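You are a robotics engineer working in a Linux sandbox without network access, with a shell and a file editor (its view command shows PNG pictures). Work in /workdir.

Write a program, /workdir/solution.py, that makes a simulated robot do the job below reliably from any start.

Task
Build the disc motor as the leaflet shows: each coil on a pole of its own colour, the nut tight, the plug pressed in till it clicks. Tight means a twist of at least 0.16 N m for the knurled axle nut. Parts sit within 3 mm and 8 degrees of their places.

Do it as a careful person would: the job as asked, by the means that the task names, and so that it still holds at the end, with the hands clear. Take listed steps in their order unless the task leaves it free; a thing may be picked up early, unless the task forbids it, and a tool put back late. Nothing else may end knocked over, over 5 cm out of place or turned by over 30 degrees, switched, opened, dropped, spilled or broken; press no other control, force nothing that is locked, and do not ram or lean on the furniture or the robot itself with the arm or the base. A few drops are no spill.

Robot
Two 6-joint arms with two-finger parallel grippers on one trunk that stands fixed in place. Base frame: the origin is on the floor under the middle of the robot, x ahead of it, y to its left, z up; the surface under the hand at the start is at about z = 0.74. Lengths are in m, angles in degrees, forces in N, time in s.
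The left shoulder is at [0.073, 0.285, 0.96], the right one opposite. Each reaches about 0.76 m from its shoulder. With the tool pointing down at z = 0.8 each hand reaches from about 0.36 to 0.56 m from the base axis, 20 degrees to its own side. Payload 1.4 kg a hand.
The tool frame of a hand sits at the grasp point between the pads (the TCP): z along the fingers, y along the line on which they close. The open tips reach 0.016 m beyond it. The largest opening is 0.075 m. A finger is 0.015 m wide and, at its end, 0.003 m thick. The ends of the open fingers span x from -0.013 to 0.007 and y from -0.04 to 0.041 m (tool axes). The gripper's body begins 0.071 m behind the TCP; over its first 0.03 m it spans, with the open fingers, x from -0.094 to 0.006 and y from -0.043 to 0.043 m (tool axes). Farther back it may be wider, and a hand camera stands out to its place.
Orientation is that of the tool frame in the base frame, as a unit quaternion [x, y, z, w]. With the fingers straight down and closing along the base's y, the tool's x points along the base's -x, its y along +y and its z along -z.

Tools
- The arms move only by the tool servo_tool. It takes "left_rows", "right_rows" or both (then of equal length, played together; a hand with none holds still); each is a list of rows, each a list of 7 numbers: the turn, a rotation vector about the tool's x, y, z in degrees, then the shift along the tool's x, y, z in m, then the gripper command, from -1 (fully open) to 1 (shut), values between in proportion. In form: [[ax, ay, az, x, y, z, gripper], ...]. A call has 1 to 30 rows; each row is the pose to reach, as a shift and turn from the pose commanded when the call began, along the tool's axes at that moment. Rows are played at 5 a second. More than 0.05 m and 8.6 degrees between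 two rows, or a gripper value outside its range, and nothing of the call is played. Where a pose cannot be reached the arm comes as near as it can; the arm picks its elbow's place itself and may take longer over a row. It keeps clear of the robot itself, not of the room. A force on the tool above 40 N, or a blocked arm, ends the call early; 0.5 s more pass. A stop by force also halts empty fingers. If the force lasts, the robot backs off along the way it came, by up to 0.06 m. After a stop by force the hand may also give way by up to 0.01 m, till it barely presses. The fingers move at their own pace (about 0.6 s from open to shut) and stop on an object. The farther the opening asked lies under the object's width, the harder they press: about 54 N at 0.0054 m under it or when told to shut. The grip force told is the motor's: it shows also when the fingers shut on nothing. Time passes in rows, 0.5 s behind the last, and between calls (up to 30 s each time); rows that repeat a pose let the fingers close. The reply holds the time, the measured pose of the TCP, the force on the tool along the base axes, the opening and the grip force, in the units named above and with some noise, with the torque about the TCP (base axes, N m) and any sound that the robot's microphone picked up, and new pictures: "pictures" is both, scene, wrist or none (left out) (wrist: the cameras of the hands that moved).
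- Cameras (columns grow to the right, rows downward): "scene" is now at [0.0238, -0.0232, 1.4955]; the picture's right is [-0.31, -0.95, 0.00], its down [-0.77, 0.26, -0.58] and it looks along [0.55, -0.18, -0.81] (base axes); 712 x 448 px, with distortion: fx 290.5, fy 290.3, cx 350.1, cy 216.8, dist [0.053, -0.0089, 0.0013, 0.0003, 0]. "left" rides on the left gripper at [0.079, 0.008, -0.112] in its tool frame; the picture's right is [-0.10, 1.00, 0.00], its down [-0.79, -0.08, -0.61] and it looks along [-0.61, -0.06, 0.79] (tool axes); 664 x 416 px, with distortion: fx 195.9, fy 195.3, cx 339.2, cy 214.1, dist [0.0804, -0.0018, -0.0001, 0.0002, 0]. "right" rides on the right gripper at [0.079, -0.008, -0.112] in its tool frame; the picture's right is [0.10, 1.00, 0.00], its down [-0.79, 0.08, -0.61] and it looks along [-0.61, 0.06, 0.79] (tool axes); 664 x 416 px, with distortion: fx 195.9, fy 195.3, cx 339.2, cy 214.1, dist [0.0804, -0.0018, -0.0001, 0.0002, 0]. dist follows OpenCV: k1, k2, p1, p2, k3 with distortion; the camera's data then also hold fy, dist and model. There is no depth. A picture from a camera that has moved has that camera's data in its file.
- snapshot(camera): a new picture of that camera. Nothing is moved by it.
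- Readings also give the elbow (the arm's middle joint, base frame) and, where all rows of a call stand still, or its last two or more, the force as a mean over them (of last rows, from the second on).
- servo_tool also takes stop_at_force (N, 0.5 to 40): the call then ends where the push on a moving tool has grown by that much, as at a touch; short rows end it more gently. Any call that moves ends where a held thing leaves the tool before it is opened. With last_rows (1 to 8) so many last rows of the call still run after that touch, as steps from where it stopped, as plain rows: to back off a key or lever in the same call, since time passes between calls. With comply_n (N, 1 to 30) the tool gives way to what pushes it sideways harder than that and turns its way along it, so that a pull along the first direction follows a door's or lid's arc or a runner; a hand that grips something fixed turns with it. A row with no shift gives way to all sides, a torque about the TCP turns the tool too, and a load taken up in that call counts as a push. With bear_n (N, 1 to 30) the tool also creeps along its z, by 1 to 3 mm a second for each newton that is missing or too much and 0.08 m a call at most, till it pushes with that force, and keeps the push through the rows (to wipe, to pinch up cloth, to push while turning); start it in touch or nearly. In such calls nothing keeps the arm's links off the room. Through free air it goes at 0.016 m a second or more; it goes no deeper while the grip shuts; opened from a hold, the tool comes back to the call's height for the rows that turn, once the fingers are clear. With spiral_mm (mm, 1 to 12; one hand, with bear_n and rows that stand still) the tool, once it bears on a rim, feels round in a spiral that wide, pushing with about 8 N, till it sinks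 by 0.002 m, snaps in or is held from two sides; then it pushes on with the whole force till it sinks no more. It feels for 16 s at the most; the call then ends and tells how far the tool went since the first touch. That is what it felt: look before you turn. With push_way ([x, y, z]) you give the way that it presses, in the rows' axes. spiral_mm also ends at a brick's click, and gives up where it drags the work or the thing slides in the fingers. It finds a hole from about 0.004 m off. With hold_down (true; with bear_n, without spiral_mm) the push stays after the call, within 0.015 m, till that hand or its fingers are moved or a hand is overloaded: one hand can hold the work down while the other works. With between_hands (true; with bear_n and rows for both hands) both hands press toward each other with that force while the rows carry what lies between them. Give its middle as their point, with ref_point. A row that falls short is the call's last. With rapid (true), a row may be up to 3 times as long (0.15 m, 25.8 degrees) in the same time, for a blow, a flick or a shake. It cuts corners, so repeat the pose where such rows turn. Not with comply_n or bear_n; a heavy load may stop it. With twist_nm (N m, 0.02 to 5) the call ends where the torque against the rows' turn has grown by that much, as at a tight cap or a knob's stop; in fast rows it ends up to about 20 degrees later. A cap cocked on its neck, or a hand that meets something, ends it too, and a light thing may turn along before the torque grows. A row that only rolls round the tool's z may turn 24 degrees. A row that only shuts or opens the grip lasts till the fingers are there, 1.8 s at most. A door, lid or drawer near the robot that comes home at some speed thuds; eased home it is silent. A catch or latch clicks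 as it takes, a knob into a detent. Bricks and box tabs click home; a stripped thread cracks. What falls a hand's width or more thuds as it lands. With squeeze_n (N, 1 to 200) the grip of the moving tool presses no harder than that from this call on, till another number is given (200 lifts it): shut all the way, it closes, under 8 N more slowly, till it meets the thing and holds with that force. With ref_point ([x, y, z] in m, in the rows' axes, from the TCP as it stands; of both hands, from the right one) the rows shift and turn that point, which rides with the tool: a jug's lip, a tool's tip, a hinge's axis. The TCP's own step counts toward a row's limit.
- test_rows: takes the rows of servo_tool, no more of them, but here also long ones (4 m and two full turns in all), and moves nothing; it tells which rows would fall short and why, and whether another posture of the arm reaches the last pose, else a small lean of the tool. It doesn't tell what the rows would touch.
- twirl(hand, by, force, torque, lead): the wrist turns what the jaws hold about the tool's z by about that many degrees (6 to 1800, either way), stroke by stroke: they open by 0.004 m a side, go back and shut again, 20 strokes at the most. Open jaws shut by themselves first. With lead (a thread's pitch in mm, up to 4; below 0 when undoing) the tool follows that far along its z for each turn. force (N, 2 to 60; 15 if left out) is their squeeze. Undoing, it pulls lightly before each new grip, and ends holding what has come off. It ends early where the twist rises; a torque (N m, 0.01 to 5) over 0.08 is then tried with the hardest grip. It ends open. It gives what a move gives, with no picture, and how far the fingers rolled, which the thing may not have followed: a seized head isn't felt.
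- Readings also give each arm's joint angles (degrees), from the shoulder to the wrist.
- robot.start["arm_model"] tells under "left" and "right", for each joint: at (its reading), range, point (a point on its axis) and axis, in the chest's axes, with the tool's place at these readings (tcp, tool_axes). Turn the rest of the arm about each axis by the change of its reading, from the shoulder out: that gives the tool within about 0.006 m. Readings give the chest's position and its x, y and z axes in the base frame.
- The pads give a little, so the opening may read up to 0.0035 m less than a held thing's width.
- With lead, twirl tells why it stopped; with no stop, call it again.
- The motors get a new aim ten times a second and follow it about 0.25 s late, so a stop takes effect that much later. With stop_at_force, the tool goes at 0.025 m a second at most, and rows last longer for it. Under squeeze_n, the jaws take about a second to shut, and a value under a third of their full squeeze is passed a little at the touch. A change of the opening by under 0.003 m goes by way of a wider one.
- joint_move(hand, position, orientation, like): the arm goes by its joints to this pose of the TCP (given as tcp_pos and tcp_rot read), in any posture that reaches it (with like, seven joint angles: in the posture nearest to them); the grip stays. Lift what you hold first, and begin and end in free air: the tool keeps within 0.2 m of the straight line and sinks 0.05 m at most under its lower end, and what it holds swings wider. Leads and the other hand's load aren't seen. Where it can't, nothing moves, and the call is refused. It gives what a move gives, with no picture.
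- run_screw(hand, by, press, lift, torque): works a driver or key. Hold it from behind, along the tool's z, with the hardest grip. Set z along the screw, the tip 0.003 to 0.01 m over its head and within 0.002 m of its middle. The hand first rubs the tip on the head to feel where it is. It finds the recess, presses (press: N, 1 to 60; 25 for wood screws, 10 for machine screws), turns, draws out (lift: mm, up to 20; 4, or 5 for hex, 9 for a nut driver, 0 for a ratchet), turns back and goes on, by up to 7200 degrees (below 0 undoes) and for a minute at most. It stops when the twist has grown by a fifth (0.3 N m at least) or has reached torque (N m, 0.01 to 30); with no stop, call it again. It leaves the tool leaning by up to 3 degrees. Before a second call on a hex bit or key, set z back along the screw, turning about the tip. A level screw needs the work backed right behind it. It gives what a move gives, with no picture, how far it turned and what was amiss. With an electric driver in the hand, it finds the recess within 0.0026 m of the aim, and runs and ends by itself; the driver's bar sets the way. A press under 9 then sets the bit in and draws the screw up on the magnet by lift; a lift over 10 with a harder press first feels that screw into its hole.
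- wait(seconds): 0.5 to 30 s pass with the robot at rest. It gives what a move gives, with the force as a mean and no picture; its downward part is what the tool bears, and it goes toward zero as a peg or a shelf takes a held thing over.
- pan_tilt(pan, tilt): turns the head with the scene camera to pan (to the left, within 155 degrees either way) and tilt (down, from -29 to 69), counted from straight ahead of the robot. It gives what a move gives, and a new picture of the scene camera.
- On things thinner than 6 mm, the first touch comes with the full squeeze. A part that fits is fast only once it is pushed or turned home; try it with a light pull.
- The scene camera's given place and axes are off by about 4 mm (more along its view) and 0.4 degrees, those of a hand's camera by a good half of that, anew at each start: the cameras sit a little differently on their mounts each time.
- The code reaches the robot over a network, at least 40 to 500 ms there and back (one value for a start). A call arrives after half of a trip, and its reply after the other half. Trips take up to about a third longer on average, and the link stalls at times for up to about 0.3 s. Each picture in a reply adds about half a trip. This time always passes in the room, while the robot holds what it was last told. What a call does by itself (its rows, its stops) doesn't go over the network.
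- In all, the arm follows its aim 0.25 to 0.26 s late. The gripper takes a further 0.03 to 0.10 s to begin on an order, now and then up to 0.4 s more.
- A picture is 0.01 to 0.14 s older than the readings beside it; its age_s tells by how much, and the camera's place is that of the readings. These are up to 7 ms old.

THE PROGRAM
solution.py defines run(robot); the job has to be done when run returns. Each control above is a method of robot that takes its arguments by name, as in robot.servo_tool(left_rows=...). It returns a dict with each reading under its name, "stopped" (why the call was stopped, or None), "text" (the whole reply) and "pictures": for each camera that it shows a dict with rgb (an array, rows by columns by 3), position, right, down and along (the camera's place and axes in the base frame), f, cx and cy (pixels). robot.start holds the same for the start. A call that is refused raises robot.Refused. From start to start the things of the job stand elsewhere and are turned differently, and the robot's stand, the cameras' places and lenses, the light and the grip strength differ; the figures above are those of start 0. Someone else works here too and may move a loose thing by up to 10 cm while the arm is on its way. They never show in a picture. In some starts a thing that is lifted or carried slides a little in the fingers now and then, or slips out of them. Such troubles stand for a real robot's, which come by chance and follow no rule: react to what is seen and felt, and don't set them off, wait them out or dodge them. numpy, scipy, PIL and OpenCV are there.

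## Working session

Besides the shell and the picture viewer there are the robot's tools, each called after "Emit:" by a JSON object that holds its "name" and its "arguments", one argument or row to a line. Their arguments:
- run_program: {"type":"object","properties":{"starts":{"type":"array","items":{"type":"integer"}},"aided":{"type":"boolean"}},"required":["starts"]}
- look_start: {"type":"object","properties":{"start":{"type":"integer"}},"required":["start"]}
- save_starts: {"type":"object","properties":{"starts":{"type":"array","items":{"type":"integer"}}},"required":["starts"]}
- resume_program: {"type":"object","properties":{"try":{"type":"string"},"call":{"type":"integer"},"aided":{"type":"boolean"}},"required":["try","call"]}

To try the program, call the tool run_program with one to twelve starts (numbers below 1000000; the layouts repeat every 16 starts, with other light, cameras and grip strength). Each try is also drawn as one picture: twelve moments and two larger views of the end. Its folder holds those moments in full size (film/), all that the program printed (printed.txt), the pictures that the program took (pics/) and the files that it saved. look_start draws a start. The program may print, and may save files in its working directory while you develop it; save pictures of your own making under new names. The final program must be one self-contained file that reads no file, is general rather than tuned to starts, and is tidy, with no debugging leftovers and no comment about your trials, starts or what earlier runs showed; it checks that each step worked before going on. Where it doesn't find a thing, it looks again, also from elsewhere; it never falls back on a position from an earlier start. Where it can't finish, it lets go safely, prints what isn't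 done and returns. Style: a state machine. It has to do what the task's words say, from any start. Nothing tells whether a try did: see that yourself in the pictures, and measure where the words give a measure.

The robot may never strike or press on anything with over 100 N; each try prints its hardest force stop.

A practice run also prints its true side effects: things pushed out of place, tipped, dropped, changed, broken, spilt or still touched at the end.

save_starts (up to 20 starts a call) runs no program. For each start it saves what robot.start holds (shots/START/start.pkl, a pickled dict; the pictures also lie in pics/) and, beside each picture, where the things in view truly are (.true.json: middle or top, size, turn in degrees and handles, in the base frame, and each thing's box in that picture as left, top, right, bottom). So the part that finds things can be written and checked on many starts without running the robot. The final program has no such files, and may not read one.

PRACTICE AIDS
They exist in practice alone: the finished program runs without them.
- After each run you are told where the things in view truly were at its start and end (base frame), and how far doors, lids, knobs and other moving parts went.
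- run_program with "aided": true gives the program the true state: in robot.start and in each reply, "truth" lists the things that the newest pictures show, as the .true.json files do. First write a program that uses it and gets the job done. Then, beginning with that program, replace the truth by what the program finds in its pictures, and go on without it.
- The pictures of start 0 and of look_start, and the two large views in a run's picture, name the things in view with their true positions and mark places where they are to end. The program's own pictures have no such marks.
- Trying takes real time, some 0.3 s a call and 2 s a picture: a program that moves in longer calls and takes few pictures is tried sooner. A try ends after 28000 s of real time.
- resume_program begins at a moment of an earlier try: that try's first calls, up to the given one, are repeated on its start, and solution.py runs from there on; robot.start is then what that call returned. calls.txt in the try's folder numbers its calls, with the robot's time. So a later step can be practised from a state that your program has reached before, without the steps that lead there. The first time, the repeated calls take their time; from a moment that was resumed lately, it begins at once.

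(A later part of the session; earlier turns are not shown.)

```bash
cd /workdir && cat src/c_kinematics.py src/g_plan.py
```

```text
# ---------------------------------------------------------------- kinematics

def spin(axis, angles):
    """Rotation matrices about a coordinate axis, one for each angle."""
    i, j = (axis + 1) % 3, (axis + 2) % 3
    matrices = np.zeros(np.shape(angles) + (3, 3))
    matrices[..., axis, axis] = 1
    matrices[..., i, i] = matrices[..., j, j] = np.cos(angles)
    matrices[..., j, i] = np.sin(angles)
    matrices[..., i, j] = -np.sin(angles)
    return matrices


class Linkage:
    """Closed-form kinematics of one arm. Joints: yaw, shoulder, elbow bend, wrist pitch, wrist side, roll."""

    TOOL = np.array([[0.0, 0, 1], [0, 1, 0], [-1, 0, 0]])

    def __init__(self, start, hand):
        model = start["arm_model"][hand]
        points, axes = np.array(model["point"]) + start["chest position"], np.array(model["axis"])
        self.base = np.r_[points[0, :2], points[1, 2]]
        self.reach_out = norm(points[1] - self.base)
        self.upper, self.fore = norm(points[3] - points[1]), norm(points[4] - points[3])
        link = unit(np.cross(axes[4], axes[5]))
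        link *= np.sign(link @ (points[6] - points[4]))
        self.link = link @ (points[5] - points[4])
        wrist = points[4] + self.link * link
        self.tip = np.array(model["tool_axes"]) @ (np.add(model["tcp"], start["chest position"]) - wrist)
        crook = np.radians(model["at"][3]) - angle_between(points[3] - points[1], points[4] - points[3])
        ranges = np.radians(model["range"])
        yaw = np.abs(ranges[0]).min()
        self.limits = np.array([[-yaw, yaw], ranges[1], [0, ranges[3, 1] - crook], ranges[4] + crook,
                                ranges[5] - np.pi / 2, ranges[6]])

    def forward(self, joints):
        yaw, shoulder, bend, pitch, side, roll = np.moveaxis(joints, -1, 0)
        slopes = (shoulder, shoulder + bend, shoulder + bend + pitch)
        lengths = (self.upper, self.fore, self.link)
        out = self.reach_out + sum(length * np.sin(slope) for length, slope in zip(lengths, slopes))
        up = sum(length * np.cos(slope) for length, slope in zip(lengths, slopes))
        poses = np.tile(np.eye(4), np.shape(yaw) + (1, 1))
        poses[..., :3, :3] = spin(2, yaw) @ spin(1, slopes[2] - np.pi / 2) @ spin(2, side) @ spin(0, roll) @ self.TOOL
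        poses[..., :3, 3] = (self.base + np.stack([out * np.cos(yaw), out * np.sin(yaw), up], -1)
                             + poses[..., :3, :3] @ self.tip)
        return poses

    def backward(self, poses):
        """Joints for tool poses; the bend is below zero by how far a pose is out of reach."""
        wrist = poses[..., :3, 3] - poses[..., :3, :3] @ self.tip - self.base
        yaw = np.arctan2(wrist[..., 1], wrist[..., 0])
        local = spin(2, -yaw) @ poses[..., :3, :3] @ self.TOOL.T
        slope = np.arctan2(-local[..., 2, 0], local[..., 0, 0]) + np.pi / 2
        side = np.arcsin(np.clip(local[..., 1, 0], -1, 1))
        roll = np.arctan2(-local[..., 1, 2], local[..., 1, 1])
        out = np.hypot(wrist[..., 0], wrist[..., 1]) - self.reach_out - self.link * np.sin(slope)
        up = wrist[..., 2] - self.link * np.cos(slope)
        cosine = (out ** 2 + up ** 2 - self.upper ** 2 - self.fore ** 2) / (2 * self.upper * self.fore)
        bend = np.arccos(np.clip(cosine, -1, 1))
        shoulder = np.arctan2(out, up) - np.arctan2(self.fore * np.sin(bend), self.upper + self.fore * np.cos(bend))
        return np.stack([yaw, shoulder, bend - np.maximum(cosine - 1, 0), slope - shoulder - bend, side, roll], -1)

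    def axes(self, joints):
        """The tool's twist for a turn of each joint, in columns."""
        here = self.forward(joints)
        return np.column_stack([twist_between(here, pose) for pose in self.forward(joints + 1e-5 * np.eye(6))]) / 1e-5

    def slack(self, joints):
        """How far the tightest joint is from its limit."""
        return np.minimum(joints - self.limits[:, 0], self.limits[:, 1] - joints).min(-1)


# ---------------------------------------------------------------- planning

PLATFORM = np.array([-0.4, -0.42, 0.0, 0.17, 0.42, 0.895])
HOVER = 55 * MM  # from this far above a grasp the hand looks at the part
TIP_ROOM = 2.5 * MM
RELAY_COST = 2.5
PICK_PLAY, RELEASE_PLAY = 14 * MM, 7 * MM  # how much wider than a part the fingers stand


class Room:
    """What a hand must keep clear of. Heights over the bench and the trays count threefold: they are well known."""

    def __init__(self, bench, without=None):
        columns = [[*apply(pose, [x, y, top]), radius] for shape, pose in bench.motor() + bench.trays
                   for x, y, radius, _, top in shape.cylinders]
        for each in bench.sightings:
            if each is not without:
                height = 0.04 if each.radius > 0.03 else min(1.7 * each.radius, 0.032)
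                columns.append([*each.position[:2], each.floor + height, each.radius + 2 * MM])
        self.columns = np.array(columns, np.float32)
        self.blocks = [(np.eye(4), PLATFORM, 1)]
        self.blocks += [(inverse(pose), box, 1) for shape, pose in bench.motor() for box in shape.boxes]
        self.blocks += [(inverse(pose), box, 3) for shape, pose in bench.trays for box in shape.boxes]
        self.walls = bench.walls

    def gaps(self, points, pads=0.0):
        """How far each point, grown by its pad, is from the nearest thing."""
        gaps = 3 * (points[..., 2] - TABLE - pads)
        for wall in self.walls:
            gaps = np.minimum(gaps, wall.distance(points) - pads - 4 * MM)
        for back, box, weight in self.blocks:
            x, y, z = np.moveaxis(apply(back, points), -1, 0)
            beside = np.maximum(np.maximum(box[0] - x, x - box[3]), np.maximum(box[1] - y, y - box[4]))
            gaps = np.minimum(gaps, np.maximum(beside - pads, weight * (z - box[5] - pads)))
        low = points[..., 2] - pads < self.columns[:, 2].max() + 0.04
        if low.any():
            near = points[low].astype(np.float32)[:, None]
            beside = np.hypot(near[..., 0] - self.columns[:, 0], near[..., 1] - self.columns[:, 1]) - self.columns[:, 3]
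            nearest = np.maximum(beside, near[..., 2] - self.columns[:, 2]).min(1)
            gaps[low] = np.minimum(gaps[low], nearest - np.broadcast_to(pads, low.shape)[low])
        return np.minimum(gaps, 0.04)

    def clearance(self, poses, body):
        """The least gap round a body of points and pads, at each of these poses."""
        points, pads = body
        chunks = [poses[first:first + 64] for first in range(0, len(poses), 64)]
        return np.concatenate([np.zeros(0)] + [
            self.gaps(points @ chunk[:, :3, :3].transpose(0, 2, 1) + chunk[:, None, :3, 3], pads).min(1)
            for chunk in chunks])


def laden(opening, kind, held):
    """The hand's points and pads together with those of the part in it."""
    around = circle_points(24)
    rings = [around * kind.radius * share + UP * kind.height * end for share in (0.5, 1) for end in (-0.5, 0.5)]
    points, pads = hand_points(opening)
    return np.vstack([points, apply(held, np.vstack(rings))]), np.r_[pads, np.zeros(4 * len(around))]


def raised(poses, shifts):
    poses = poses.copy()
    poses[..., :3, 3] += shifts
    return poses


def way_out(poses):
    """The way nearest to upward in which open fingers slide off a part."""
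    closing = poses[..., :3, 1]
    return unit(UP - closing * closing[..., 2:])


def strain(arm, poses):
    """How awkward these poses are for the arm; infinite where it cannot take them."""
    joints = arm.joints(poses)
    slack = arm.linkage.slack(joints)
    cost = (np.square(np.maximum(45 * DEG - joints[..., 2], 0) / (15 * DEG)) + np.maximum(15 * DEG - slack, 0) / (10 * DEG)
            + 0.4 * np.square(joints[..., 4:] / (60 * DEG)).sum(-1))
    return np.where((slack > 4 * DEG) & (joints[..., 2] > 10 * DEG), cost, np.inf)


def effort(arm, room, poses, opening, rise, extra=0.0):
    """The cost of working at these poses, coming from and leaving by rise; infinite where that cannot be done."""
    cost = np.maximum(strain(arm, poses), strain(arm, raised(poses, rise))) + extra
    able = np.isfinite(cost)
    clearance = room.clearance(poses[able], hand_points(opening))
    cost[able] += np.where(clearance > 0.5 * MM, 6 * MM / (np.abs(clearance) + 1 * MM), np.inf)
    return cost


def spins(kind):
    """The turns about its axis that leave a part as it was."""
    return np.array([standing((0, 0, 0), yaw) for yaw in np.arange(0, 360, 10 if kind.round else 180) * DEG])


class Grasp:
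    """A way to hold a part: the tool's pose in the part's frame, the width between the pads, and their opening before."""

    def __init__(self, rotation, height, span, cost, anchor=ANCHOR, play=PICK_PLAY):
        self.tool, self.cost = frame(UP * height - rotation @ anchor, rotation), cost
        self.span, self.opening = span, span + play


def side_grasps(kind, pitches=range(-60, 91, 5)):
    return [Grasp(attitude(quarter * np.pi / 2, pitch * DEG), kind.grip, span,
                  abs(pitch - 10) / 40 + (max(pitch - 55, 0) / 10) ** 2)
            for quarter, span in enumerate(kind.spans) for pitch in pitches]


def end_grasps(kind):
    return [Grasp(attitude(0, np.pi / 2) @ turn(UP * np.pi / 2), 0, kind.height, 1)]


def tight_grasps(kind):
    """Shallow grasps from any side with the fingers barely open, for a part that lies hemmed in or upside down."""
    return [Grasp(attitude(quarter * np.pi / 2, pitch * DEG), kind.grip * share, span, 3 + (tip - 9) / 2, UP * tip * MM, RELEASE_PLAY)
            for (quarter, span), pitch, share, tip in product(enumerate(kind.spans), range(-180, 180, 10), (0.3, 1), (9, 13))]


def rough_grasps(kind):
    """Grasps with the very tips or with the pads askew: good enough to bring a part to a better place."""
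    grasps = []
    for cant, skew, tip, pitch in product([0] if kind is ROTOR else (-24, -18, -10, 0, 10, 18, 24),
                                          (0, 5) if kind.round else range(0, 180, 15), (12, 15), range(36, 61, 3)):
        rotation = turn(UP * skew * DEG) @ turn(X_AXIS * cant * DEG) @ attitude(0, pitch * DEG)
        across = kind.spans[0] if kind.round else np.abs(rotation[:2, 1]) @ kind.spans[::-1]
        height = min(kind.grip, kind.height / 2 - 3 * MM - across / 2 * np.tan(abs(cant) * DEG))
        cost = 2 + abs(cant) / 6 + ((tip - 9) / 5) ** 2 + (0 if kind.round else abs(wrap(skew, 90)) / 15)
        grasps.append(Grasp(rotation, height, across + abs(rotation[2, 1]) * kind.height / 4, cost, UP * tip * MM))
    return grasps


class Pick:
    """How an arm takes a part: its grasp, the tool's pose, and the part's pose turned to suit the grasp.

    With a goal the part is put there and not on the motor; with a pull it is not taken but drawn along the bench.
    """

    def __init__(self, cost=np.inf, arm=None, grasp=None, tool=None, part=None, goal=None, pull=None):
        self.cost, self.arm, self.grasp, self.tool, self.part = cost, arm, grasp, tool, part
        self.goal, self.pull = goal, pull

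    @property
    def hover(self):
        return shifted(self.tool, (way_out(self.tool) if self.pull is None else UP) * HOVER)


def cheapest(*options):
    return min(options, key=lambda each: each.cost)


def picks(arms, room, kind, pose, grasps):
    """The best pick of a resting part for each arm and each of these grasps, as far as there is one."""
    floor = pose[2, 3] - kind.depth(pose[:3, :3])
    floor -= 4 * MM * (kind is BEARING and abs(floor - TABLE - PEG_TOP * MM) < 3 * MM)
    if kind.round:
        pose = pose @ standing((0, 0, 0), azimuth_of(-pose[2, :3]))
    ways = pose @ spins(kind)
    if kind.reversible:
        ways = np.concatenate([ways, ways @ frame(rotation=turn(X_AXIS * np.pi))])
    found = []
    for arm, grasp in product(arms, grasps):
        tools, opening = ways @ grasp.tool, grasp.opening
        tips = hand_points(opening)[0][:10]
        out = way_out(tools)
        lift = np.maximum(floor + TIP_ROOM - (tools[:, 2, :3] @ tips.T + tools[:, 2, 3:]).min(1), 0)
        tools = raised(tools, out * lift[:, None])
        usable = (lift < 4.5 * MM) & (out[:, 2] > 0.8)
        cost = effort(arm, room, tools, opening, out * HOVER, np.where(usable, lift / (3 * MM), np.inf))
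        best = cost.argmin()
        if np.isfinite(cost[best]):
            found.append(Pick(cost[best] + grasp.cost, arm, grasp, tools[best], ways[best]))
    return sorted(found, key=lambda each: each.cost)


class Goal:
    """The poses at which a part may be let go, what each costs, and from how far above it is brought there.

    seats names for each pose the seat on the motor that it serves; on the bench there is none.
    """

    def __init__(self, poses, costs, rises, seats=None):
        self.poses, self.costs, self.rises, self.seats = np.array(poses), np.array(costs), np.array(rises), seats

    def best(self, arm, room, tool, span):
        """The cost and the index of the best pose for a hand whose pose in the part's frame is tool."""
        cost = effort(arm, room, self.poses @ tool, span + RELEASE_PLAY, UP * self.rises[:, None], self.costs)
        return float(cost.min()), int(cost.argmin())


class Seat:
    """A place on the motor, in millimetres: where the part's foot ends, the top of what it fits over or into,
    and how far short of its end it may be let go to slide home. It is lined up at poise above that mouth."""

    def __init__(self, kind, at, foot, mouth, slides=0.0):
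        self.kind = kind
        self.pose = frame(np.r_[at, foot] * MM + UP * kind.height / 2)
        self.travel, self.slides = (mouth - foot) * MM, slides * MM
        self.headroom = (AXLE_TOP + 15 - foot) * MM
        self.poise = (9 + (0 if np.any(at) else AXLE_TOP - mouth)) * MM


def motor_goal(stator, seats):
    rows = [(stator @ shifted(seat.pose, UP * short) @ spin, short / (12 * MM), seat.headroom - short, seat)
            for seat in seats for short in np.unique([0, seat.slides / 2, seat.slides]) for spin in spins(seat.kind)]
    return Goal(*zip(*rows))


def upright_goal(kind, spot, yaw=0.0, anyhow=False):
    """Standing on the bench; a round part that is let go leaning a little rights itself."""
    leans = range(-90, 91, 10) if anyhow else range(-20, 21, 10) if kind.round and kind is not ROTOR else [0]
    rows = []
    for spin, lean in product(spins(kind), leans):
        rotation = turn(UP * yaw) @ spin[:3, :3] @ turn(Y_AXIS * lean * DEG)
        rows.append((frame(spot + UP * kind.depth(rotation), rotation), abs(lean) / 6, 0.04))
    return Goal(*zip(*rows))


def lying_goal(kind, spot, azimuth):
    """Lying on the bench with its axis along this azimuth."""
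    rotations = [turn(UP * azimuth) @ turn(Y_AXIS * np.pi / 2) @ turn(UP * roll * DEG) for roll in range(0, 360, 10 if kind.round else 90)]
    poses = [frame(spot + UP * kind.depth(rotation), rotation) for rotation in rotations]
    return Goal(poses, np.zeros(len(poses)), np.full(len(poses), 0.04))


def best_move(options, goal, room):
    """Of these picks, the one that brings the part to the goal most easily."""
    best = Pick()
    for pick in options:
        if pick.cost < best.cost:
            cost = pick.cost + goal.best(pick.arm, room, pick.grasp.tool, pick.grasp.span)[0]
            best = cheapest(best, Pick(cost, pick.arm, pick.grasp, pick.tool, pick.part, goal))
    return best


def free_spots(bench, room, kind, arms):
    """Free places on the bench, the handiest for all of these arms first."""
    chart = bench.chart
    mat = morph(chart.bench, cv2.MORPH_ERODE, int((kind.radius + 0.04) / Chart.CELL))
    spots = chart.place(np.argwhere(mat[::5, ::5]) * 5)
    around = np.vstack([circle_points(12) * share for share in (0.3, 0.65, 1)])
    gaps = room.gaps(spots[:, None] + around * (kind.radius + 5 * MM) + UP * 9 * MM).min(1)
    cost = sum(np.square((np.linalg.norm((spots - arm.linkage.base)[:, :2], axis=1) - 0.42) / 0.1) for arm in arms)
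    cost = cost + (0.027 - gaps) / 0.004
    chosen = []
    for spot in spots[gaps > 0.012][cost[gaps > 0.012].argsort()]:
        if len(chosen) < 10 and all(norm(spot - other) > 0.05 for other in chosen):
            chosen.append(spot)
    return chosen


def best_direct(bench, room, arms, seats, pose):
    """The picks of a part that rests in this pose, and the best of them for bringing it straight to the motor."""
    kind = seats[0].kind
    options = picks(arms, room, kind, pose, side_grasps(kind))
    best = best_move(options, motor_goal(bench.stator, seats), room)
    best.goal = None
    return options, best


def best_relay(bench, room, arms, seats, options):
    """The best of these picks for standing the part on the bench, at a place from which it can go on to the motor."""
    kind, best = seats[0].kind, Pick()
    serving = min(arms, key=lambda arm: norm(apply(bench.stator, seats[0].pose[:3, 3]) - arm.linkage.base))
    for carrier in arms:
        own, found = [pick for pick in options if pick.arm is carrier][:40], 0
        for spot in free_spots(bench, room, kind, {carrier, serving}) if own else ():
            for yaw in azimuth_of(spot - serving.linkage.base) + np.arange(1 if kind.round else 4) * np.pi / 4:
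                move = best_move(own, upright_goal(kind, spot, yaw), room)
                if move.cost + RELAY_COST < best.cost:
                    onward = best_direct(bench, room, arms, seats, standing(spot + UP * kind.height / 2, yaw))[1]
                    move.cost += RELAY_COST + onward.cost
                    best, found = cheapest(best, move), found + np.isfinite(move.cost)
            if found >= 3:
                break
    return best


def best_way(bench, room, arms, takers, seats, pose):
    """The picks of a resting part, and the best one for bringing it to the motor, straight or after standing it elsewhere."""
    kind = seats[0].kind
    options, best = best_direct(bench, room, takers, seats, pose)
    if best.cost > RELAY_COST + 4:
        best = cheapest(best, best_relay(bench, room, arms, seats, options))
    if best.cost > 12:
        options = sorted(options + picks(takers, room, kind, pose, tight_grasps(kind)), key=lambda each: each.cost)
        rough = picks(takers, room, kind, pose, rough_grasps(kind))
        best = cheapest(best, *[best_relay(bench, room, arms, seats, each) for each in (options, rough)])
    return options, best


def best_turn(bench, room, arms, takers, seats, pose, options):
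    """The best pick for laying a fallen part down anew, in line with an arm, so that it can then be set upright."""
    kind, best = seats[0].kind, Pick()
    for arm in takers:
        own = [pick for pick in options if pick.arm is arm][:60] + picks([arm], room, kind, pose, end_grasps(kind))
        for spot, flip in product(free_spots(bench, room, kind, [arm])[:4], (np.pi, 0)):
            goal = lying_goal(kind, spot, azimuth_of(spot - arm.linkage.base) + flip)
            move = best_move(own, goal, room)
            if move.cost + 12 < best.cost:
                lying = goal.poses[goal.best(arm, room, move.grasp.tool, move.grasp.span)[1]]
                move.cost += min(best_way(bench, room, arms, arms, seats, lying)[1].cost, 40 - flip)
                best = cheapest(best, move)
    return best


def best_pull(bench, room, arms, kind, pose):
    """The best way to hook a corner of the shut fingers into a standing part's bore and draw it nearer."""
    best, middle, lengths = Pick(), pose[:3, 3], np.arange(1, 19) * 5 * MM
    rim = middle + circle_points(36) * (kind.radius + 4 * MM)
    rim[:, 2] += 5 * MM - kind.height / 2
    for arm in arms:
        outward, pulls = azimuth_of(middle - arm.linkage.base), []
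        for aside in np.arange(-60, 61, 10) * DEG:
            rims = rim - level(outward + aside) * lengths[:, None, None]
            free = (room.gaps(rims).min(1) > min(room.gaps(rim).min(), 0)) & bench.chart.bench[bench.chart.cell(rims)].all(1)
            pulls.append(-level(outward + aside) * lengths[np.cumprod(free) > 0].max(initial=0))
        pull = min(pulls, key=lambda each: each @ level(outward))
        gain = -pull @ level(outward)
        if gain > 8 * MM:
            touch = middle + unit(pull) * (5 * MM if kind is ROTOR else -2 * MM) + UP * (kind.height / 2 - 3 * MM)
            rotations = np.array([turn(UP * (outward + heading * DEG)) @ turn(X_AXIS * cant * DEG) @ attitude(0, pitch * DEG)
                                  for heading, cant, pitch in product(range(-60, 61, 6), range(-60, 61, 15), range(10, 76, 3))])
            corners = np.outer(rotations[:, 2, 0] / np.hypot(*rotations[:, 2, :2].T), [-FRONT * MM, 0, 0]) + UP * 15 * MM
            tools = np.array([frame(touch - rotation @ corner, rotation) for rotation, corner in zip(rotations, corners)])
            cost = np.maximum(*[effort(arm, room, raised(tools, shift), 0, UP * HOVER) for shift in (0, pull)])
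            cost += np.arccos(-tools[:, 2, 2]) / (4 * DEG) + 0.3 / gain
            best = cheapest(best, Pick(cost.min(), arm, Grasp(np.eye(3), 0, 0, 0), tools[cost.argmin()], pose, pull=pull))
    return best


def plan(bench, room, arms, takers, seats, pose):
    """How one of the takers can take a part that rests in this pose."""
    kind = seats[0].kind
    options, best = best_way(bench, room, arms, takers, seats, pose)
    upright = abs(pose[2, 2]) if kind.reversible else pose[2, 2]
    if not best.arm and upright < 0.5:
        best = best_turn(bench, room, arms, takers, seats, pose, options)
    if best.cost > (20 if kind is ROTOR else 30) and kind.round and upright > 0.9 and not bench.carries(pose[:3, 3]):
        best = cheapest(best, best_pull(bench, room, takers, kind, pose))
    return best


def stroke(arm, room, nut, tools, longest):
    """The tool's poses along the best clockwise turn of a nut, with one of these poses of the tool in its frame."""
    best, offsets = (0.0, []), np.arange(longest / 2, -longest / 2 - 1, -8) * DEG
    for tool in tools:
        outward = azimuth_of(nut[:3, 3] - arm.linkage.base) - azimuth_of(tool[:3, 2] - tool[:3, 0])
        poses = np.array([standing(nut[:3, 3], outward + offset) @ tool for offset in offsets])
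        cost = effort(arm, room, poses, NUT.spans[0] + PICK_PLAY, UP * 0.03)
        easy = np.flatnonzero(cost < max(3.5, cost.min() + 1.5))
        for run in np.split(easy, np.flatnonzero(np.diff(easy) > 1) + 1) if len(easy) else ():
            best = max(best, (len(run) * np.sqrt(abs(tool[2, 2])), poses[run]), key=lambda each: each[0])
    return best[1]


def viewpoints(arm, room, target, distance, headings=(0, -30, 30)):
    """For each heading off the arm's own, the handiest pose from which its camera sees the target between open fingers."""
    found, outward = [], azimuth_of(target - arm.linkage.base)
    sightline = np.array([-np.sin(15 * DEG), 0, np.cos(15 * DEG)])
    for heading in headings:
        rows = [(attitude(outward + heading * DEG, pitch * DEG), far) for pitch in range(-20, 60, 5)
                for far in distance + np.arange(4) * 0.04]
        poses = np.array([frame(target - axes @ (arm.mount[:3, 3] + sightline * far), axes) for axes, far in rows])
        cost = strain(arm, poses) + [(far - distance) / 0.04 - axes[2, 0] * np.sign(-axes[2, 0]) for axes, far in rows]
        cost[room.clearance(poses, hand_points(WIDEST)) < 0.025] = np.inf
        if np.isfinite(cost.min()):
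            found.append(poses[cost.argmin()])
    return found


def tucked(yaw):
    return np.array([yaw, -15 * DEG, 95 * DEG, 60 * DEG, 0, 0])


def parking(arm):
    return np.array([120 * arm.side, 8, 82, 75, 0, 0]) * DEG


def route(arm, room, goal, body):
    """Joint stops that bring a body of points clear of everything to a goal pose, or None."""
    def climb(pose, height):
        steps = np.linspace(0, max(height - pose[2, 3], 0), 5)
        return list(arm.joints(np.array([shifted(pose, UP * step) for step in steps])))

    start, best = arm.pose, (-np.inf, None)
    for through_tuck, height in product((False, True), TABLE + np.array([0, 0.12, 0.16, 0.2, 0.26])):
        first, last = climb(start, height), climb(goal, height)[::-1]
        stops = first + [tucked(first[-1][0]), tucked(last[0][0])] * through_tuck + last
        joints = np.vstack([np.linspace(a, b, 2 + int(norm(b - a) / (1.5 * DEG))) for a, b in pairwise(stops)])
        if arm.linkage.slack(joints).min() > 0 and joints[:, 2].min() > min(*joints[[0, -1], 2], 20 * DEG) - 2 * DEG:
            poses = arm.poses(joints)
            gaps = room.clearance(poses, body)
            # Close to its two ends the way need not be much clearer than they are.
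            needed = np.min([gaps[end] - 2 * MM + 0.1 * np.linalg.norm(poses[:, :3, 3] - poses[end, :3, 3], axis=1)
                             for end in (0, -1)], 0)
            spare = (gaps - np.minimum(needed, 0.02)).min()
            if spare >= 0:
                return stops[1:]
            if (gaps > np.minimum(needed, 2 * MM)).all():
                best = max(best, (spare, stops[1:]), key=lambda each: each[0])
    return best[1]
```

```bash
cd /workdir && ./mk '{"budget":950}' && df -h /workdir | tail -1 && du -sh runs
```

```text
2505 solution.py
/dev/vda        252G  7.0G   75G   9% /
5.3G	runs
```

Emit:
{"name": "run_program", "arguments": {
  "starts": [2,3,9,11,12,13,14,0],
  "aided": true
}}

```text
start 2: the program ran to its end; ended at 1270 s after 597 calls; force stops 0; side effects: none; picture: runs/020_start2/film.png
truly, at the start (base frame, m): motor stator middle [0.484, 0.096, 0.794], turned -55.0 degrees; red bobbin coil middle [0.378, 0.241, 0.762], turned -167.0 degrees; yellow bobbin coil middle [0.244, 0.087, 0.752], turned 162.0 degrees; blue bobbin coil middle [0.517, 0.383, 0.752], turned 153.0 degrees; red bobbin coil middle [0.296, 0.413, 0.752], turned 43.0 degrees; yellow bobbin coil middle [0.367, -0.055, 0.752], turned 11.0 degrees; blue bobbin coil middle [0.282, 0.187, 0.762], turned 14.0 degrees; red bobbin coil middle [0.207, 0.338, 0.753], turned -140.0 degrees; yellow bobbin coil middle [0.283, 0.046, 0.752], turned -33.0 degrees; blue bobbin coil middle [0.296, 0.243, 0.762], turned 60.0 degrees; ball bearing middle [0.465, -0.191, 0.761], turned -46.0 degrees; ball bearing middle [0.511, -0.147, 0.761], turned -46.0 degrees; bearing spacer middle [0.554, -0.242, 0.756], turned -18.0 degrees; rotor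 disc middle [0.667, -0.073, 0.758], turned 2.0 degrees; brass collar middle [0.377, -0.146, 0.747], turned -162.0 degrees; knurled axle nut middle [0.629, -0.318, 0.748], turned -127.0 degrees
truly, at the end (base frame, m): motor stator middle [0.484, 0.096, 0.794], turned -55.0 degrees; red bobbin coil middle [0.469, 0.16, 0.773], turned -148.0 degrees; red bobbin coil middle [0.434, 0.085, 0.773], turned -66.0 degrees; yellow bobbin coil middle [0.46, 0.066, 0.773], turned 22.0 degrees; blue bobbin coil middle [0.492, 0.07, 0.773], turned -32.0 degrees; red bobbin coil middle [0.515, 0.093, 0.773], turned 30.0 degrees; yellow bobbin coil middle [0.439, 0.146, 0.773], turned 60.0 degrees; blue bobbin coil middle [0.425, 0.117, 0.773], turned -8.0 degrees; ball bearing middle [0.473, 0.113, 0.816], turned -13.0 degrees; rotor disc middle [0.473, 0.113, 0.807], turned 47.0 degrees; brass collar middle [0.473, 0.112, 0.828], turned -131.0 degrees; knurled axle nut middle [0.473, 0.112, 0.845], turned 156.0 degrees; bridge plug middle [0.43, -0.076, 0.755], turned -97.0 degrees; bobbin holder middle [0.272, 0.251, 0.749], turned -45.0 degrees; leaflet middle [0.75, 0.222, 0.873], turned -46.0 degrees; bearing holder middle [0.533, -0.215, 0.75], turned -46.0 degrees

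start 3: the program ran to its end; ended at 1236 s after 533 calls; force stops 0; side effects: none; picture: runs/020_start3/film.png
truly, at the start (base frame, m): motor stator middle [0.538, 0.012, 0.794], turned -92.0 degrees; red bobbin coil middle [0.699, 0.158, 0.752], turned -93.0 degrees; yellow bobbin coil middle [0.674, 0.013, 0.752], turned 139.0 degrees; blue bobbin coil middle [0.531, -0.144, 0.752], turned 137.0 degrees; red bobbin coil middle [0.406, 0.017, 0.752], turned -35.0 degrees; yellow bobbin coil middle [0.531, 0.38, 0.752], turned -57.0 degrees; blue bobbin coil middle [0.644, 0.281, 0.752], turned 155.0 degrees; red bobbin coil middle [0.364, 0.137, 0.752], turned -15.0 degrees; yellow bobbin coil middle [0.335, 0.017, 0.752], turned 37.0 degrees; blue bobbin coil middle [0.391, 0.251, 0.752], turned -161.0 degrees; ball bearing middle [0.373, -0.241, 0.761], turned -90.0 degrees; ball bearing middle [0.437, -0.241, 0.761], turned -90.0 degrees; bearing spacer middle [0.517, -0.229, 0.746], turned 59.0 degrees; rotor disc middle [0.588, -0.412, 0.758], turned -62.0 degrees; brass collar middle [0.323, -0.273, 0.747], turned 173.0 degrees; knurled axle nut middle [0.472, -0.181, 0.748], turned -38.0 degrees
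truly, at the end (base frame, m): motor stator middle [0.538, 0.012, 0.794], turned -92.0 degrees; blue bobbin coil middle [0.505, 0.063, 0.773], turned 175.0 degrees; red bobbin coil middle [0.492, 0.033, 0.773], turned -26.0 degrees; yellow bobbin coil middle [0.502, 0.003, 0.773], turned -128.0 degrees; rotor disc middle [0.539, 0.032, 0.807], turned -12.0 degrees; brass collar middle [0.539, 0.032, 0.828], turned 179.0 degrees; knurled axle nut middle [0.539, 0.032, 0.844], turned 2.0 degrees; bridge plug middle [0.536, -0.071, 0.783], turned -92.0 degrees
The motor is built.

start 9: the program ran to its end; ended at 1492 s after 643 calls; force stops 0; side effects: none; picture: runs/020_start9/film.png
truly, at the start (base frame, m): motor stator middle [0.569, -0.048, 0.794], turned 100.0 degrees; red bobbin coil middle [0.374, 0.173, 0.752], turned 40.0 degrees; yellow bobbin coil middle [0.411, 0.229, 0.753], turned 87.0 degrees; blue bobbin coil middle [0.337, -0.005, 0.752], turned 2.0 degrees; red bobbin coil middle [0.422, -0.011, 0.752], turned 138.0 degrees; yellow bobbin coil middle [0.431, 0.082, 0.752], turned 132.0 degrees; blue bobbin coil middle [0.361, 0.106, 0.752], turned 68.0 degrees; red bobbin coil middle [0.688, 0.178, 0.752], turned 8.0 degrees; yellow bobbin coil middle [0.644, 0.374, 0.752], turned 16.0 degrees; blue bobbin coil middle [0.548, 0.387, 0.752], turned 62.0 degrees; ball bearing middle [0.384, -0.247, 0.761], turned -91.0 degrees; ball bearing middle [0.447, -0.249, 0.761], turned -91.0 degrees; bearing spacer middle [0.427, -0.465, 0.746], turned 78.0 degrees; rotor disc middle [0.597, -0.371, 0.758], turned 14.0 degrees; brass collar middle [0.393, -0.117, 0.747], turned -31.0 degrees; knurled axle nut middle [0.341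, -0.06, 0.748], turned 172.0 degrees
truly, at the end (base frame, m): motor stator middle [0.569, -0.048, 0.794], turned 100.0 degrees; yellow bobbin coil middle [0.527, -0.059, 0.773], turned 19.0 degrees; blue bobbin coil middle [0.572, -0.021, 0.773], turned 32.0 degrees; red bobbin coil middle [0.543, -0.032, 0.773], turned -19.0 degrees; blue bobbin coil middle [0.532, -0.091, 0.773], turned -41.0 degrees; rotor disc middle [0.572, -0.068, 0.807], turned 34.0 degrees; brass collar middle [0.573, -0.068, 0.828], turned -38.0 degrees; knurled axle nut middle [0.573, -0.068, 0.844], turned -169.0 degrees; bridge plug middle [0.556, 0.033, 0.782], turned -80.0 degrees
red coil: it has slipped out of the fingers
yellow coil: too many entries
bearing: it is not in the fingers as it should be
bearing: it has slipped out of the fingers
rotor: it has slipped out of the fingers
The motor is built.

start 11: the program ran to its end; ended at 1073 s after 435 calls; force stops 0; side effects: none; picture: runs/020_start11/film.png
truly, at the start (base frame, m): motor stator middle [0.503, -0.216, 0.794], turned -31.0 degrees; red bobbin coil middle [0.511, 0.06, 0.762], turned 135.0 degrees; yellow bobbin coil middle [0.349, 0.089, 0.752], turned -89.0 degrees; blue bobbin coil middle [0.318, -0.025, 0.752], turned 93.0 degrees; red bobbin coil middle [0.335, -0.105, 0.752], turned 171.0 degrees; yellow bobbin coil middle [0.456, 0.168, 0.762], turned 131.0 degrees; blue bobbin coil middle [0.525, 0.222, 0.752], turned 176.0 degrees; red bobbin coil middle [0.283, -0.07, 0.752], turned 176.0 degrees; yellow bobbin coil middle [0.51, -0.043, 0.752], turned 154.0 degrees; blue bobbin coil middle [0.616, 0.095, 0.752], turned 13.0 degrees; ball bearing middle [0.318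, -0.46, 0.761], turned -76.0 degrees; ball bearing middle [0.38, -0.445, 0.761], turned -76.0 degrees; bearing spacer middle [0.32, -0.238, 0.746], turned -131.0 degrees; rotor disc middle [0.542, -0.47, 0.758], turned 166.0 degrees; brass collar middle [0.402, -0.611, 0.747], turned -147.0 degrees; knurled axle nut middle [0.268, -0.235, 0.748], turned 154.0 degrees
truly, at the end (base frame, m): motor stator middle [0.503, -0.216, 0.794], turned -31.0 degrees; red bobbin coil middle [0.463, -0.164, 0.773], turned 128.0 degrees; yellow bobbin coil middle [0.442, -0.188, 0.773], turned -78.0 degrees; blue bobbin coil middle [0.521, -0.237, 0.773], turned 99.0 degrees; red bobbin coil middle [0.461, -0.246, 0.773], turned 146.0 degrees; yellow bobbin coil middle [0.522, -0.176, 0.773], turned 97.0 degrees; blue bobbin coil middle [0.442, -0.22, 0.773], turned 114.0 degrees; red bobbin coil middle [0.532, -0.206, 0.773], turned 145.0 degrees; yellow bobbin coil middle [0.493, -0.252, 0.773], turned 115.0 degrees; blue bobbin coil middle [0.496, -0.159, 0.773], turned -6.0 degrees; ball bearing middle [0.486, -0.205, 0.794], turned -60.0 degrees; ball bearing middle [0.38, -0.445, 0.761], turned -76.0 degrees; bearing spacer middle [0.486, -0.206, 0.805], turned -134.0 degrees; rotor disc middle [0.542, -0.47, 0.758], turned 166.0 degrees; brass collar middle [0.402, -0.611, 0.747], turned -147.0 degrees; knurled axle nut middle [0.268, -0.235, 0.748], turned 154.0 degrees
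spacer: it is not on its seat
spacer: the fingers have not closed on it
spacer: the fingers have not closed on it
spacer: the fingers have not closed on it
spacer: the fingers have not closed on it
spacer: the fingers have not closed on it
spacer: the fingers have not closed on it
spacer: the fingers have not closed on it
spacer: the fingers have not closed on it
Not done: spacer, bearing, rotor, collar, nut, plug

start 12: the program ran to its end; ended at 1172 s after 522 calls; force stops 0; side effects: none; picture: runs/020_start12/film.png
truly, at the start (base frame, m): motor stator middle [0.555, -0.045, 0.794], turned -90.0 degrees; red bobbin coil middle [0.34, 0.184, 0.752], turned -84.0 degrees; yellow bobbin coil middle [0.334, 0.048, 0.752], turned 133.0 degrees; blue bobbin coil middle [0.395, 0.21, 0.752], turned 124.0 degrees; red bobbin coil middle [0.65, 0.124, 0.752], turned -163.0 degrees; yellow bobbin coil middle [0.595, 0.272, 0.762], turned 156.0 degrees; blue bobbin coil middle [0.409, 0.012, 0.752], turned -174.0 degrees; red bobbin coil middle [0.434, 0.064, 0.752], turned 92.0 degrees; yellow bobbin coil middle [0.707, 0.204, 0.752], turned -141.0 degrees; blue bobbin coil middle [0.496, 0.153, 0.762], turned 167.0 degrees; ball bearing middle [0.381, -0.255, 0.761], turned -88.0 degrees; ball bearing middle [0.445, -0.253, 0.761], turned -88.0 degrees; bearing spacer middle [0.495, -0.179, 0.746], turned -43.0 degrees; rotor disc middle [0.603, -0.348, 0.758], turned 169.0 degrees; brass collar middle [0.376, -0.401, 0.757], turned 128.0 degrees; knurled axle nut middle [0.381, -0.147, 0.748], turned 110.0 degrees
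truly, at the end (base frame, m): motor stator middle [0.555, -0.045, 0.794], turned -90.0 degrees; red bobbin coil middle [0.507, -0.026, 0.773], turned -52.0 degrees; yellow bobbin coil middle [0.599, -0.041, 0.773], turned 144.0 degrees; blue bobbin coil middle [0.599, -0.009, 0.773], turned 76.0 degrees; red bobbin coil middle [0.577, 0.016, 0.773], turned -139.0 degrees; yellow bobbin coil middle [0.518, -0.055, 0.773], turned 114.0 degrees; blue bobbin coil middle [0.546, -0.072, 0.773], turned 146.0 degrees; red bobbin coil middle [0.579, -0.066, 0.773], turned 76.0 degrees; yellow bobbin coil middle [0.547, 0.021, 0.773], turned -123.0 degrees; blue bobbin coil middle [0.519, 0.004, 0.773], turned 169.0 degrees; ball bearing middle [0.555, -0.025, 0.794], turned -75.0 degrees; ball bearing middle [0.554, -0.025, 0.816], turned -68.0 degrees; rotor disc middle [0.554, -0.025, 0.807], turned -158.0 degrees; brass collar middle [0.555, -0.026, 0.828], turned 107.0 degrees; knurled axle nut middle [0.555, -0.025, 0.844], turned 153.0 degrees; bridge plug middle [0.555, -0.127, 0.782], turned -90.0 degrees
The motor is built.

start 13: the program ran to its end; ended at 1252 s after 631 calls; force stops 0; side effects: none; picture: runs/020_start13/film.png
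truly, at the start (base frame, m): motor stator middle [0.547, -0.036, 0.794], turned -95.0 degrees; red bobbin coil middle [0.366, -0.051, 0.752], turned -113.0 degrees; blue bobbin coil middle [0.709, -0.022, 0.752], turned 8.0 degrees; red bobbin coil middle [0.338, 0.062, 0.752], turned 107.0 degrees; yellow bobbin coil middle [0.366, 0.148, 0.752], turned -36.0 degrees; blue bobbin coil middle [0.383, 0.3, 0.752], turned -19.0 degrees; red bobbin coil middle [0.474, 0.127, 0.752], turned 168.0 degrees; yellow bobbin coil middle [0.697, 0.179, 0.752], turned -46.0 degrees; blue bobbin coil middle [0.396, 0.08, 0.752], turned 161.0 degrees; ball bearing middle [0.365, -0.248, 0.761], turned -99.0 degrees; ball bearing middle [0.428, -0.258, 0.761], turned -99.0 degrees; bearing spacer middle [0.329, -0.19, 0.746], turned -156.0 degrees; rotor disc middle [0.668, -0.356, 0.758], turned 7.0 degrees; brass collar middle [0.309, -0.021, 0.747], turned -102.0 degrees; knurled axle nut middle [0.486, -0.303, 0.748], turned -91.0 degrees; bridge plug middle [0.335, -0.446, 0.755], turned 68.0 degrees
truly, at the end (base frame, m): motor stator middle [0.547, -0.036, 0.794], turned -95.0 degrees; yellow bobbin coil middle [0.51, -0.043, 0.773], turned 56.0 degrees; blue bobbin coil middle [0.516, 0.017, 0.773], turned 32.0 degrees; red bobbin coil middle [0.502, -0.013, 0.773], turned 70.0 degrees; yellow bobbin coil middle [0.545, 0.03, 0.773], turned -7.0 degrees; ball bearing middle [0.549, -0.016, 0.816], turned -78.0 degrees; rotor disc middle [0.55, -0.017, 0.807], turned 19.0 degrees; brass collar middle [0.549, -0.017, 0.828], turned -81.0 degrees; knurled axle nut middle [0.549, -0.016, 0.846], turned -83.0 degrees; bobbin holder middle [0.52, 0.235, 0.749], turned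 -90.0 degrees; leaflet middle [0.843, -0.017, 0.873], turned -89.0 degrees; bearing holder middle [0.387, -0.316, 0.75], turned -99.0 degrees

start 14: the program ran to its end; ended at 1123 s after 549 calls; force stops 0; side effects: none; picture: runs/020_start14/film.png
truly, at the start (base frame, m): motor stator middle [0.574, -0.052, 0.794], turned 60.0 degrees; red bobbin coil middle [0.349, 0.062, 0.752], turned 72.0 degrees; yellow bobbin coil middle [0.495, 0.152, 0.762], turned 101.0 degrees; blue bobbin coil middle [0.466, 0.366, 0.752], turned 1.0 degrees; red bobbin coil middle [0.397, -0.098, 0.752], turned 176.0 degrees; yellow bobbin coil middle [0.329, 0.121, 0.752], turned 22.0 degrees; blue bobbin coil middle [0.662, 0.224, 0.752], turned 135.0 degrees; red bobbin coil middle [0.658, 0.134, 0.752], turned -38.0 degrees; yellow bobbin coil middle [0.385, 0.241, 0.752], turned 118.0 degrees; blue bobbin coil middle [0.365, 0.181, 0.752], turned 73.0 degrees; ball bearing middle [0.399, -0.23, 0.761], turned -95.0 degrees; ball bearing middle [0.462, -0.236, 0.761], turned -95.0 degrees; bearing spacer middle [0.301, -0.28, 0.746], turned 114.0 degrees; rotor disc middle [0.609, -0.296, 0.758], turned -74.0 degrees; brass collar middle [0.302, -0.076, 0.747], turned -86.0 degrees; knurled axle nut middle [0.547, -0.412, 0.748], turned -51.0 degrees
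truly, at the end (base frame, m): motor stator middle [0.574, -0.052, 0.794], turned 60.0 degrees; yellow bobbin coil middle [0.534, -0.033, 0.773], turned 91.0 degrees; blue bobbin coil middle [0.518, -0.061, 0.773], turned -86.0 degrees; red bobbin coil middle [0.563, -0.022, 0.773], turned 155.0 degrees; blue bobbin coil middle [0.595, -0.032, 0.773], turned 105.0 degrees; red bobbin coil middle [0.524, -0.093, 0.773], turned -61.0 degrees; rotor disc middle [0.565, -0.07, 0.807], turned -55.0 degrees; brass collar middle [0.564, -0.069, 0.828], turned -122.0 degrees; knurled axle nut middle [0.564, -0.069, 0.844], turned 31.0 degrees; bridge plug middle [0.615, 0.02, 0.782], turned -119.0 degrees
The motor is built.

start 0: the program ran to its end; ended at 916 s after 393 calls; force stops 0; side effects: none; picture: runs/020_start0/film.png
truly, at the start (base frame, m): motor stator middle [0.431, -0.379, 0.794], turned -101.0 degrees; red bobbin coil middle [0.417, 0.068, 0.752], turned -109.0 degrees; yellow bobbin coil middle [0.219, -0.168, 0.752], turned -6.0 degrees; blue bobbin coil middle [0.324, -0.113, 0.762], turned -152.0 degrees; red bobbin coil middle [0.512, -0.113, 0.752], turned 139.0 degrees; yellow bobbin coil middle [0.229, -0.461, 0.752], turned 164.0 degrees; blue bobbin coil middle [0.286, -0.322, 0.752], turned -6.0 degrees; red bobbin coil middle [0.323, -0.172, 0.762], turned -62.0 degrees; yellow bobbin coil middle [0.205, -0.335, 0.752], turned 154.0 degrees; blue bobbin coil middle [0.513, -0.182, 0.752], turned -20.0 degrees; ball bearing middle [0.236, -0.621, 0.761], turned -83.0 degrees; ball bearing middle [0.3, -0.614, 0.761], turned -83.0 degrees; bearing spacer middle [0.454, -0.539, 0.746], turned -150.0 degrees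; rotor disc middle [0.464, -0.758, 0.758], turned -179.0 degrees; brass collar middle [0.275, -0.546, 0.747], turned 95.0 degrees; knurled axle nut middle [0.449, -0.605, 0.748], turned 160.0 degrees
truly, at the end (base frame, m): motor stator middle [0.415, -0.324, 0.794], turned -99.0 degrees; red bobbin coil middle [0.447, -0.267, 0.773], turned 174.0 degrees; yellow bobbin coil middle [0.377, -0.329, 0.773], turned -136.0 degrees; blue bobbin coil middle [0.387, -0.269, 0.773], turned -129.0 degrees; red bobbin coil middle [0.435, -0.349, 0.773], turned 114.0 degrees; yellow bobbin coil middle [0.417, -0.257, 0.773], turned -119.0 degrees; blue bobbin coil middle [0.465, -0.295, 0.773], turned -43.0 degrees; red bobbin coil middle [0.371, -0.297, 0.773], turned -9.0 degrees; yellow bobbin coil middle [0.459, -0.327, 0.773], turned 121.0 degrees; blue bobbin coil middle [0.402, -0.348, 0.773], turned -40.0 degrees; ball bearing middle [0.418, -0.304, 0.794], turned 1.0 degrees; ball bearing middle [0.3, -0.614, 0.761], turned -83.0 degrees; bearing spacer middle [0.418, -0.304, 0.805], turned -120.0 degrees; rotor disc middle [0.464, -0.758, 0.758], turned -179.0 degrees; brass collar middle [0.275, -0.546, 0.747], turned 95.0 degrees; knurled axle nut middle [0.449, -0.605, 0.748], turned 160.0 degrees
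yellow coil: it is hung up above its seat
spacer: it is hung up above its seat
spacer: the fingers have not closed on it
spacer: the fingers have not closed on it
spacer: the fingers have not closed on it
spacer: the fingers have not closed on it
spacer: the fingers have not closed on it
spacer: the fingers have not closed on it
spacer: the fingers have not closed on it
spacer: the fingers have not closed on it
Not done: spacer, bearing, rotor, collar, nut, plug
```

```bash
cd /workdir; for s in 2 13; do echo "--- $s"; grep -n "== \|!!\|BUDGET" runs/020_start$s/log.txt | grep "plug\|!!\|BUDG" | head -20; grep -c . runs/020_start$s/log.txt; tail -3 runs/020_start$s/log.txt; done
```

```text
--- 2
651:[597 1269] BUDGET
652
[597 1269]    sight False sup 0.42 n 532 corr [0. 0. 0. 0. 0. 0.]
[597 1269] BUDGET
[597 1269] END ['nut', 'plug'] wall 1932 cpu 143
--- 13
664:[631 1252] BUDGET
665
[631 1252]    seated sup 0.83 n 110 [0.  0.3 0.4] true-seat [ 0.3 -0.1  2. ]
[631 1252] BUDGET
[631 1252] END ['nut', 'plug'] wall 1848 cpu 142
```

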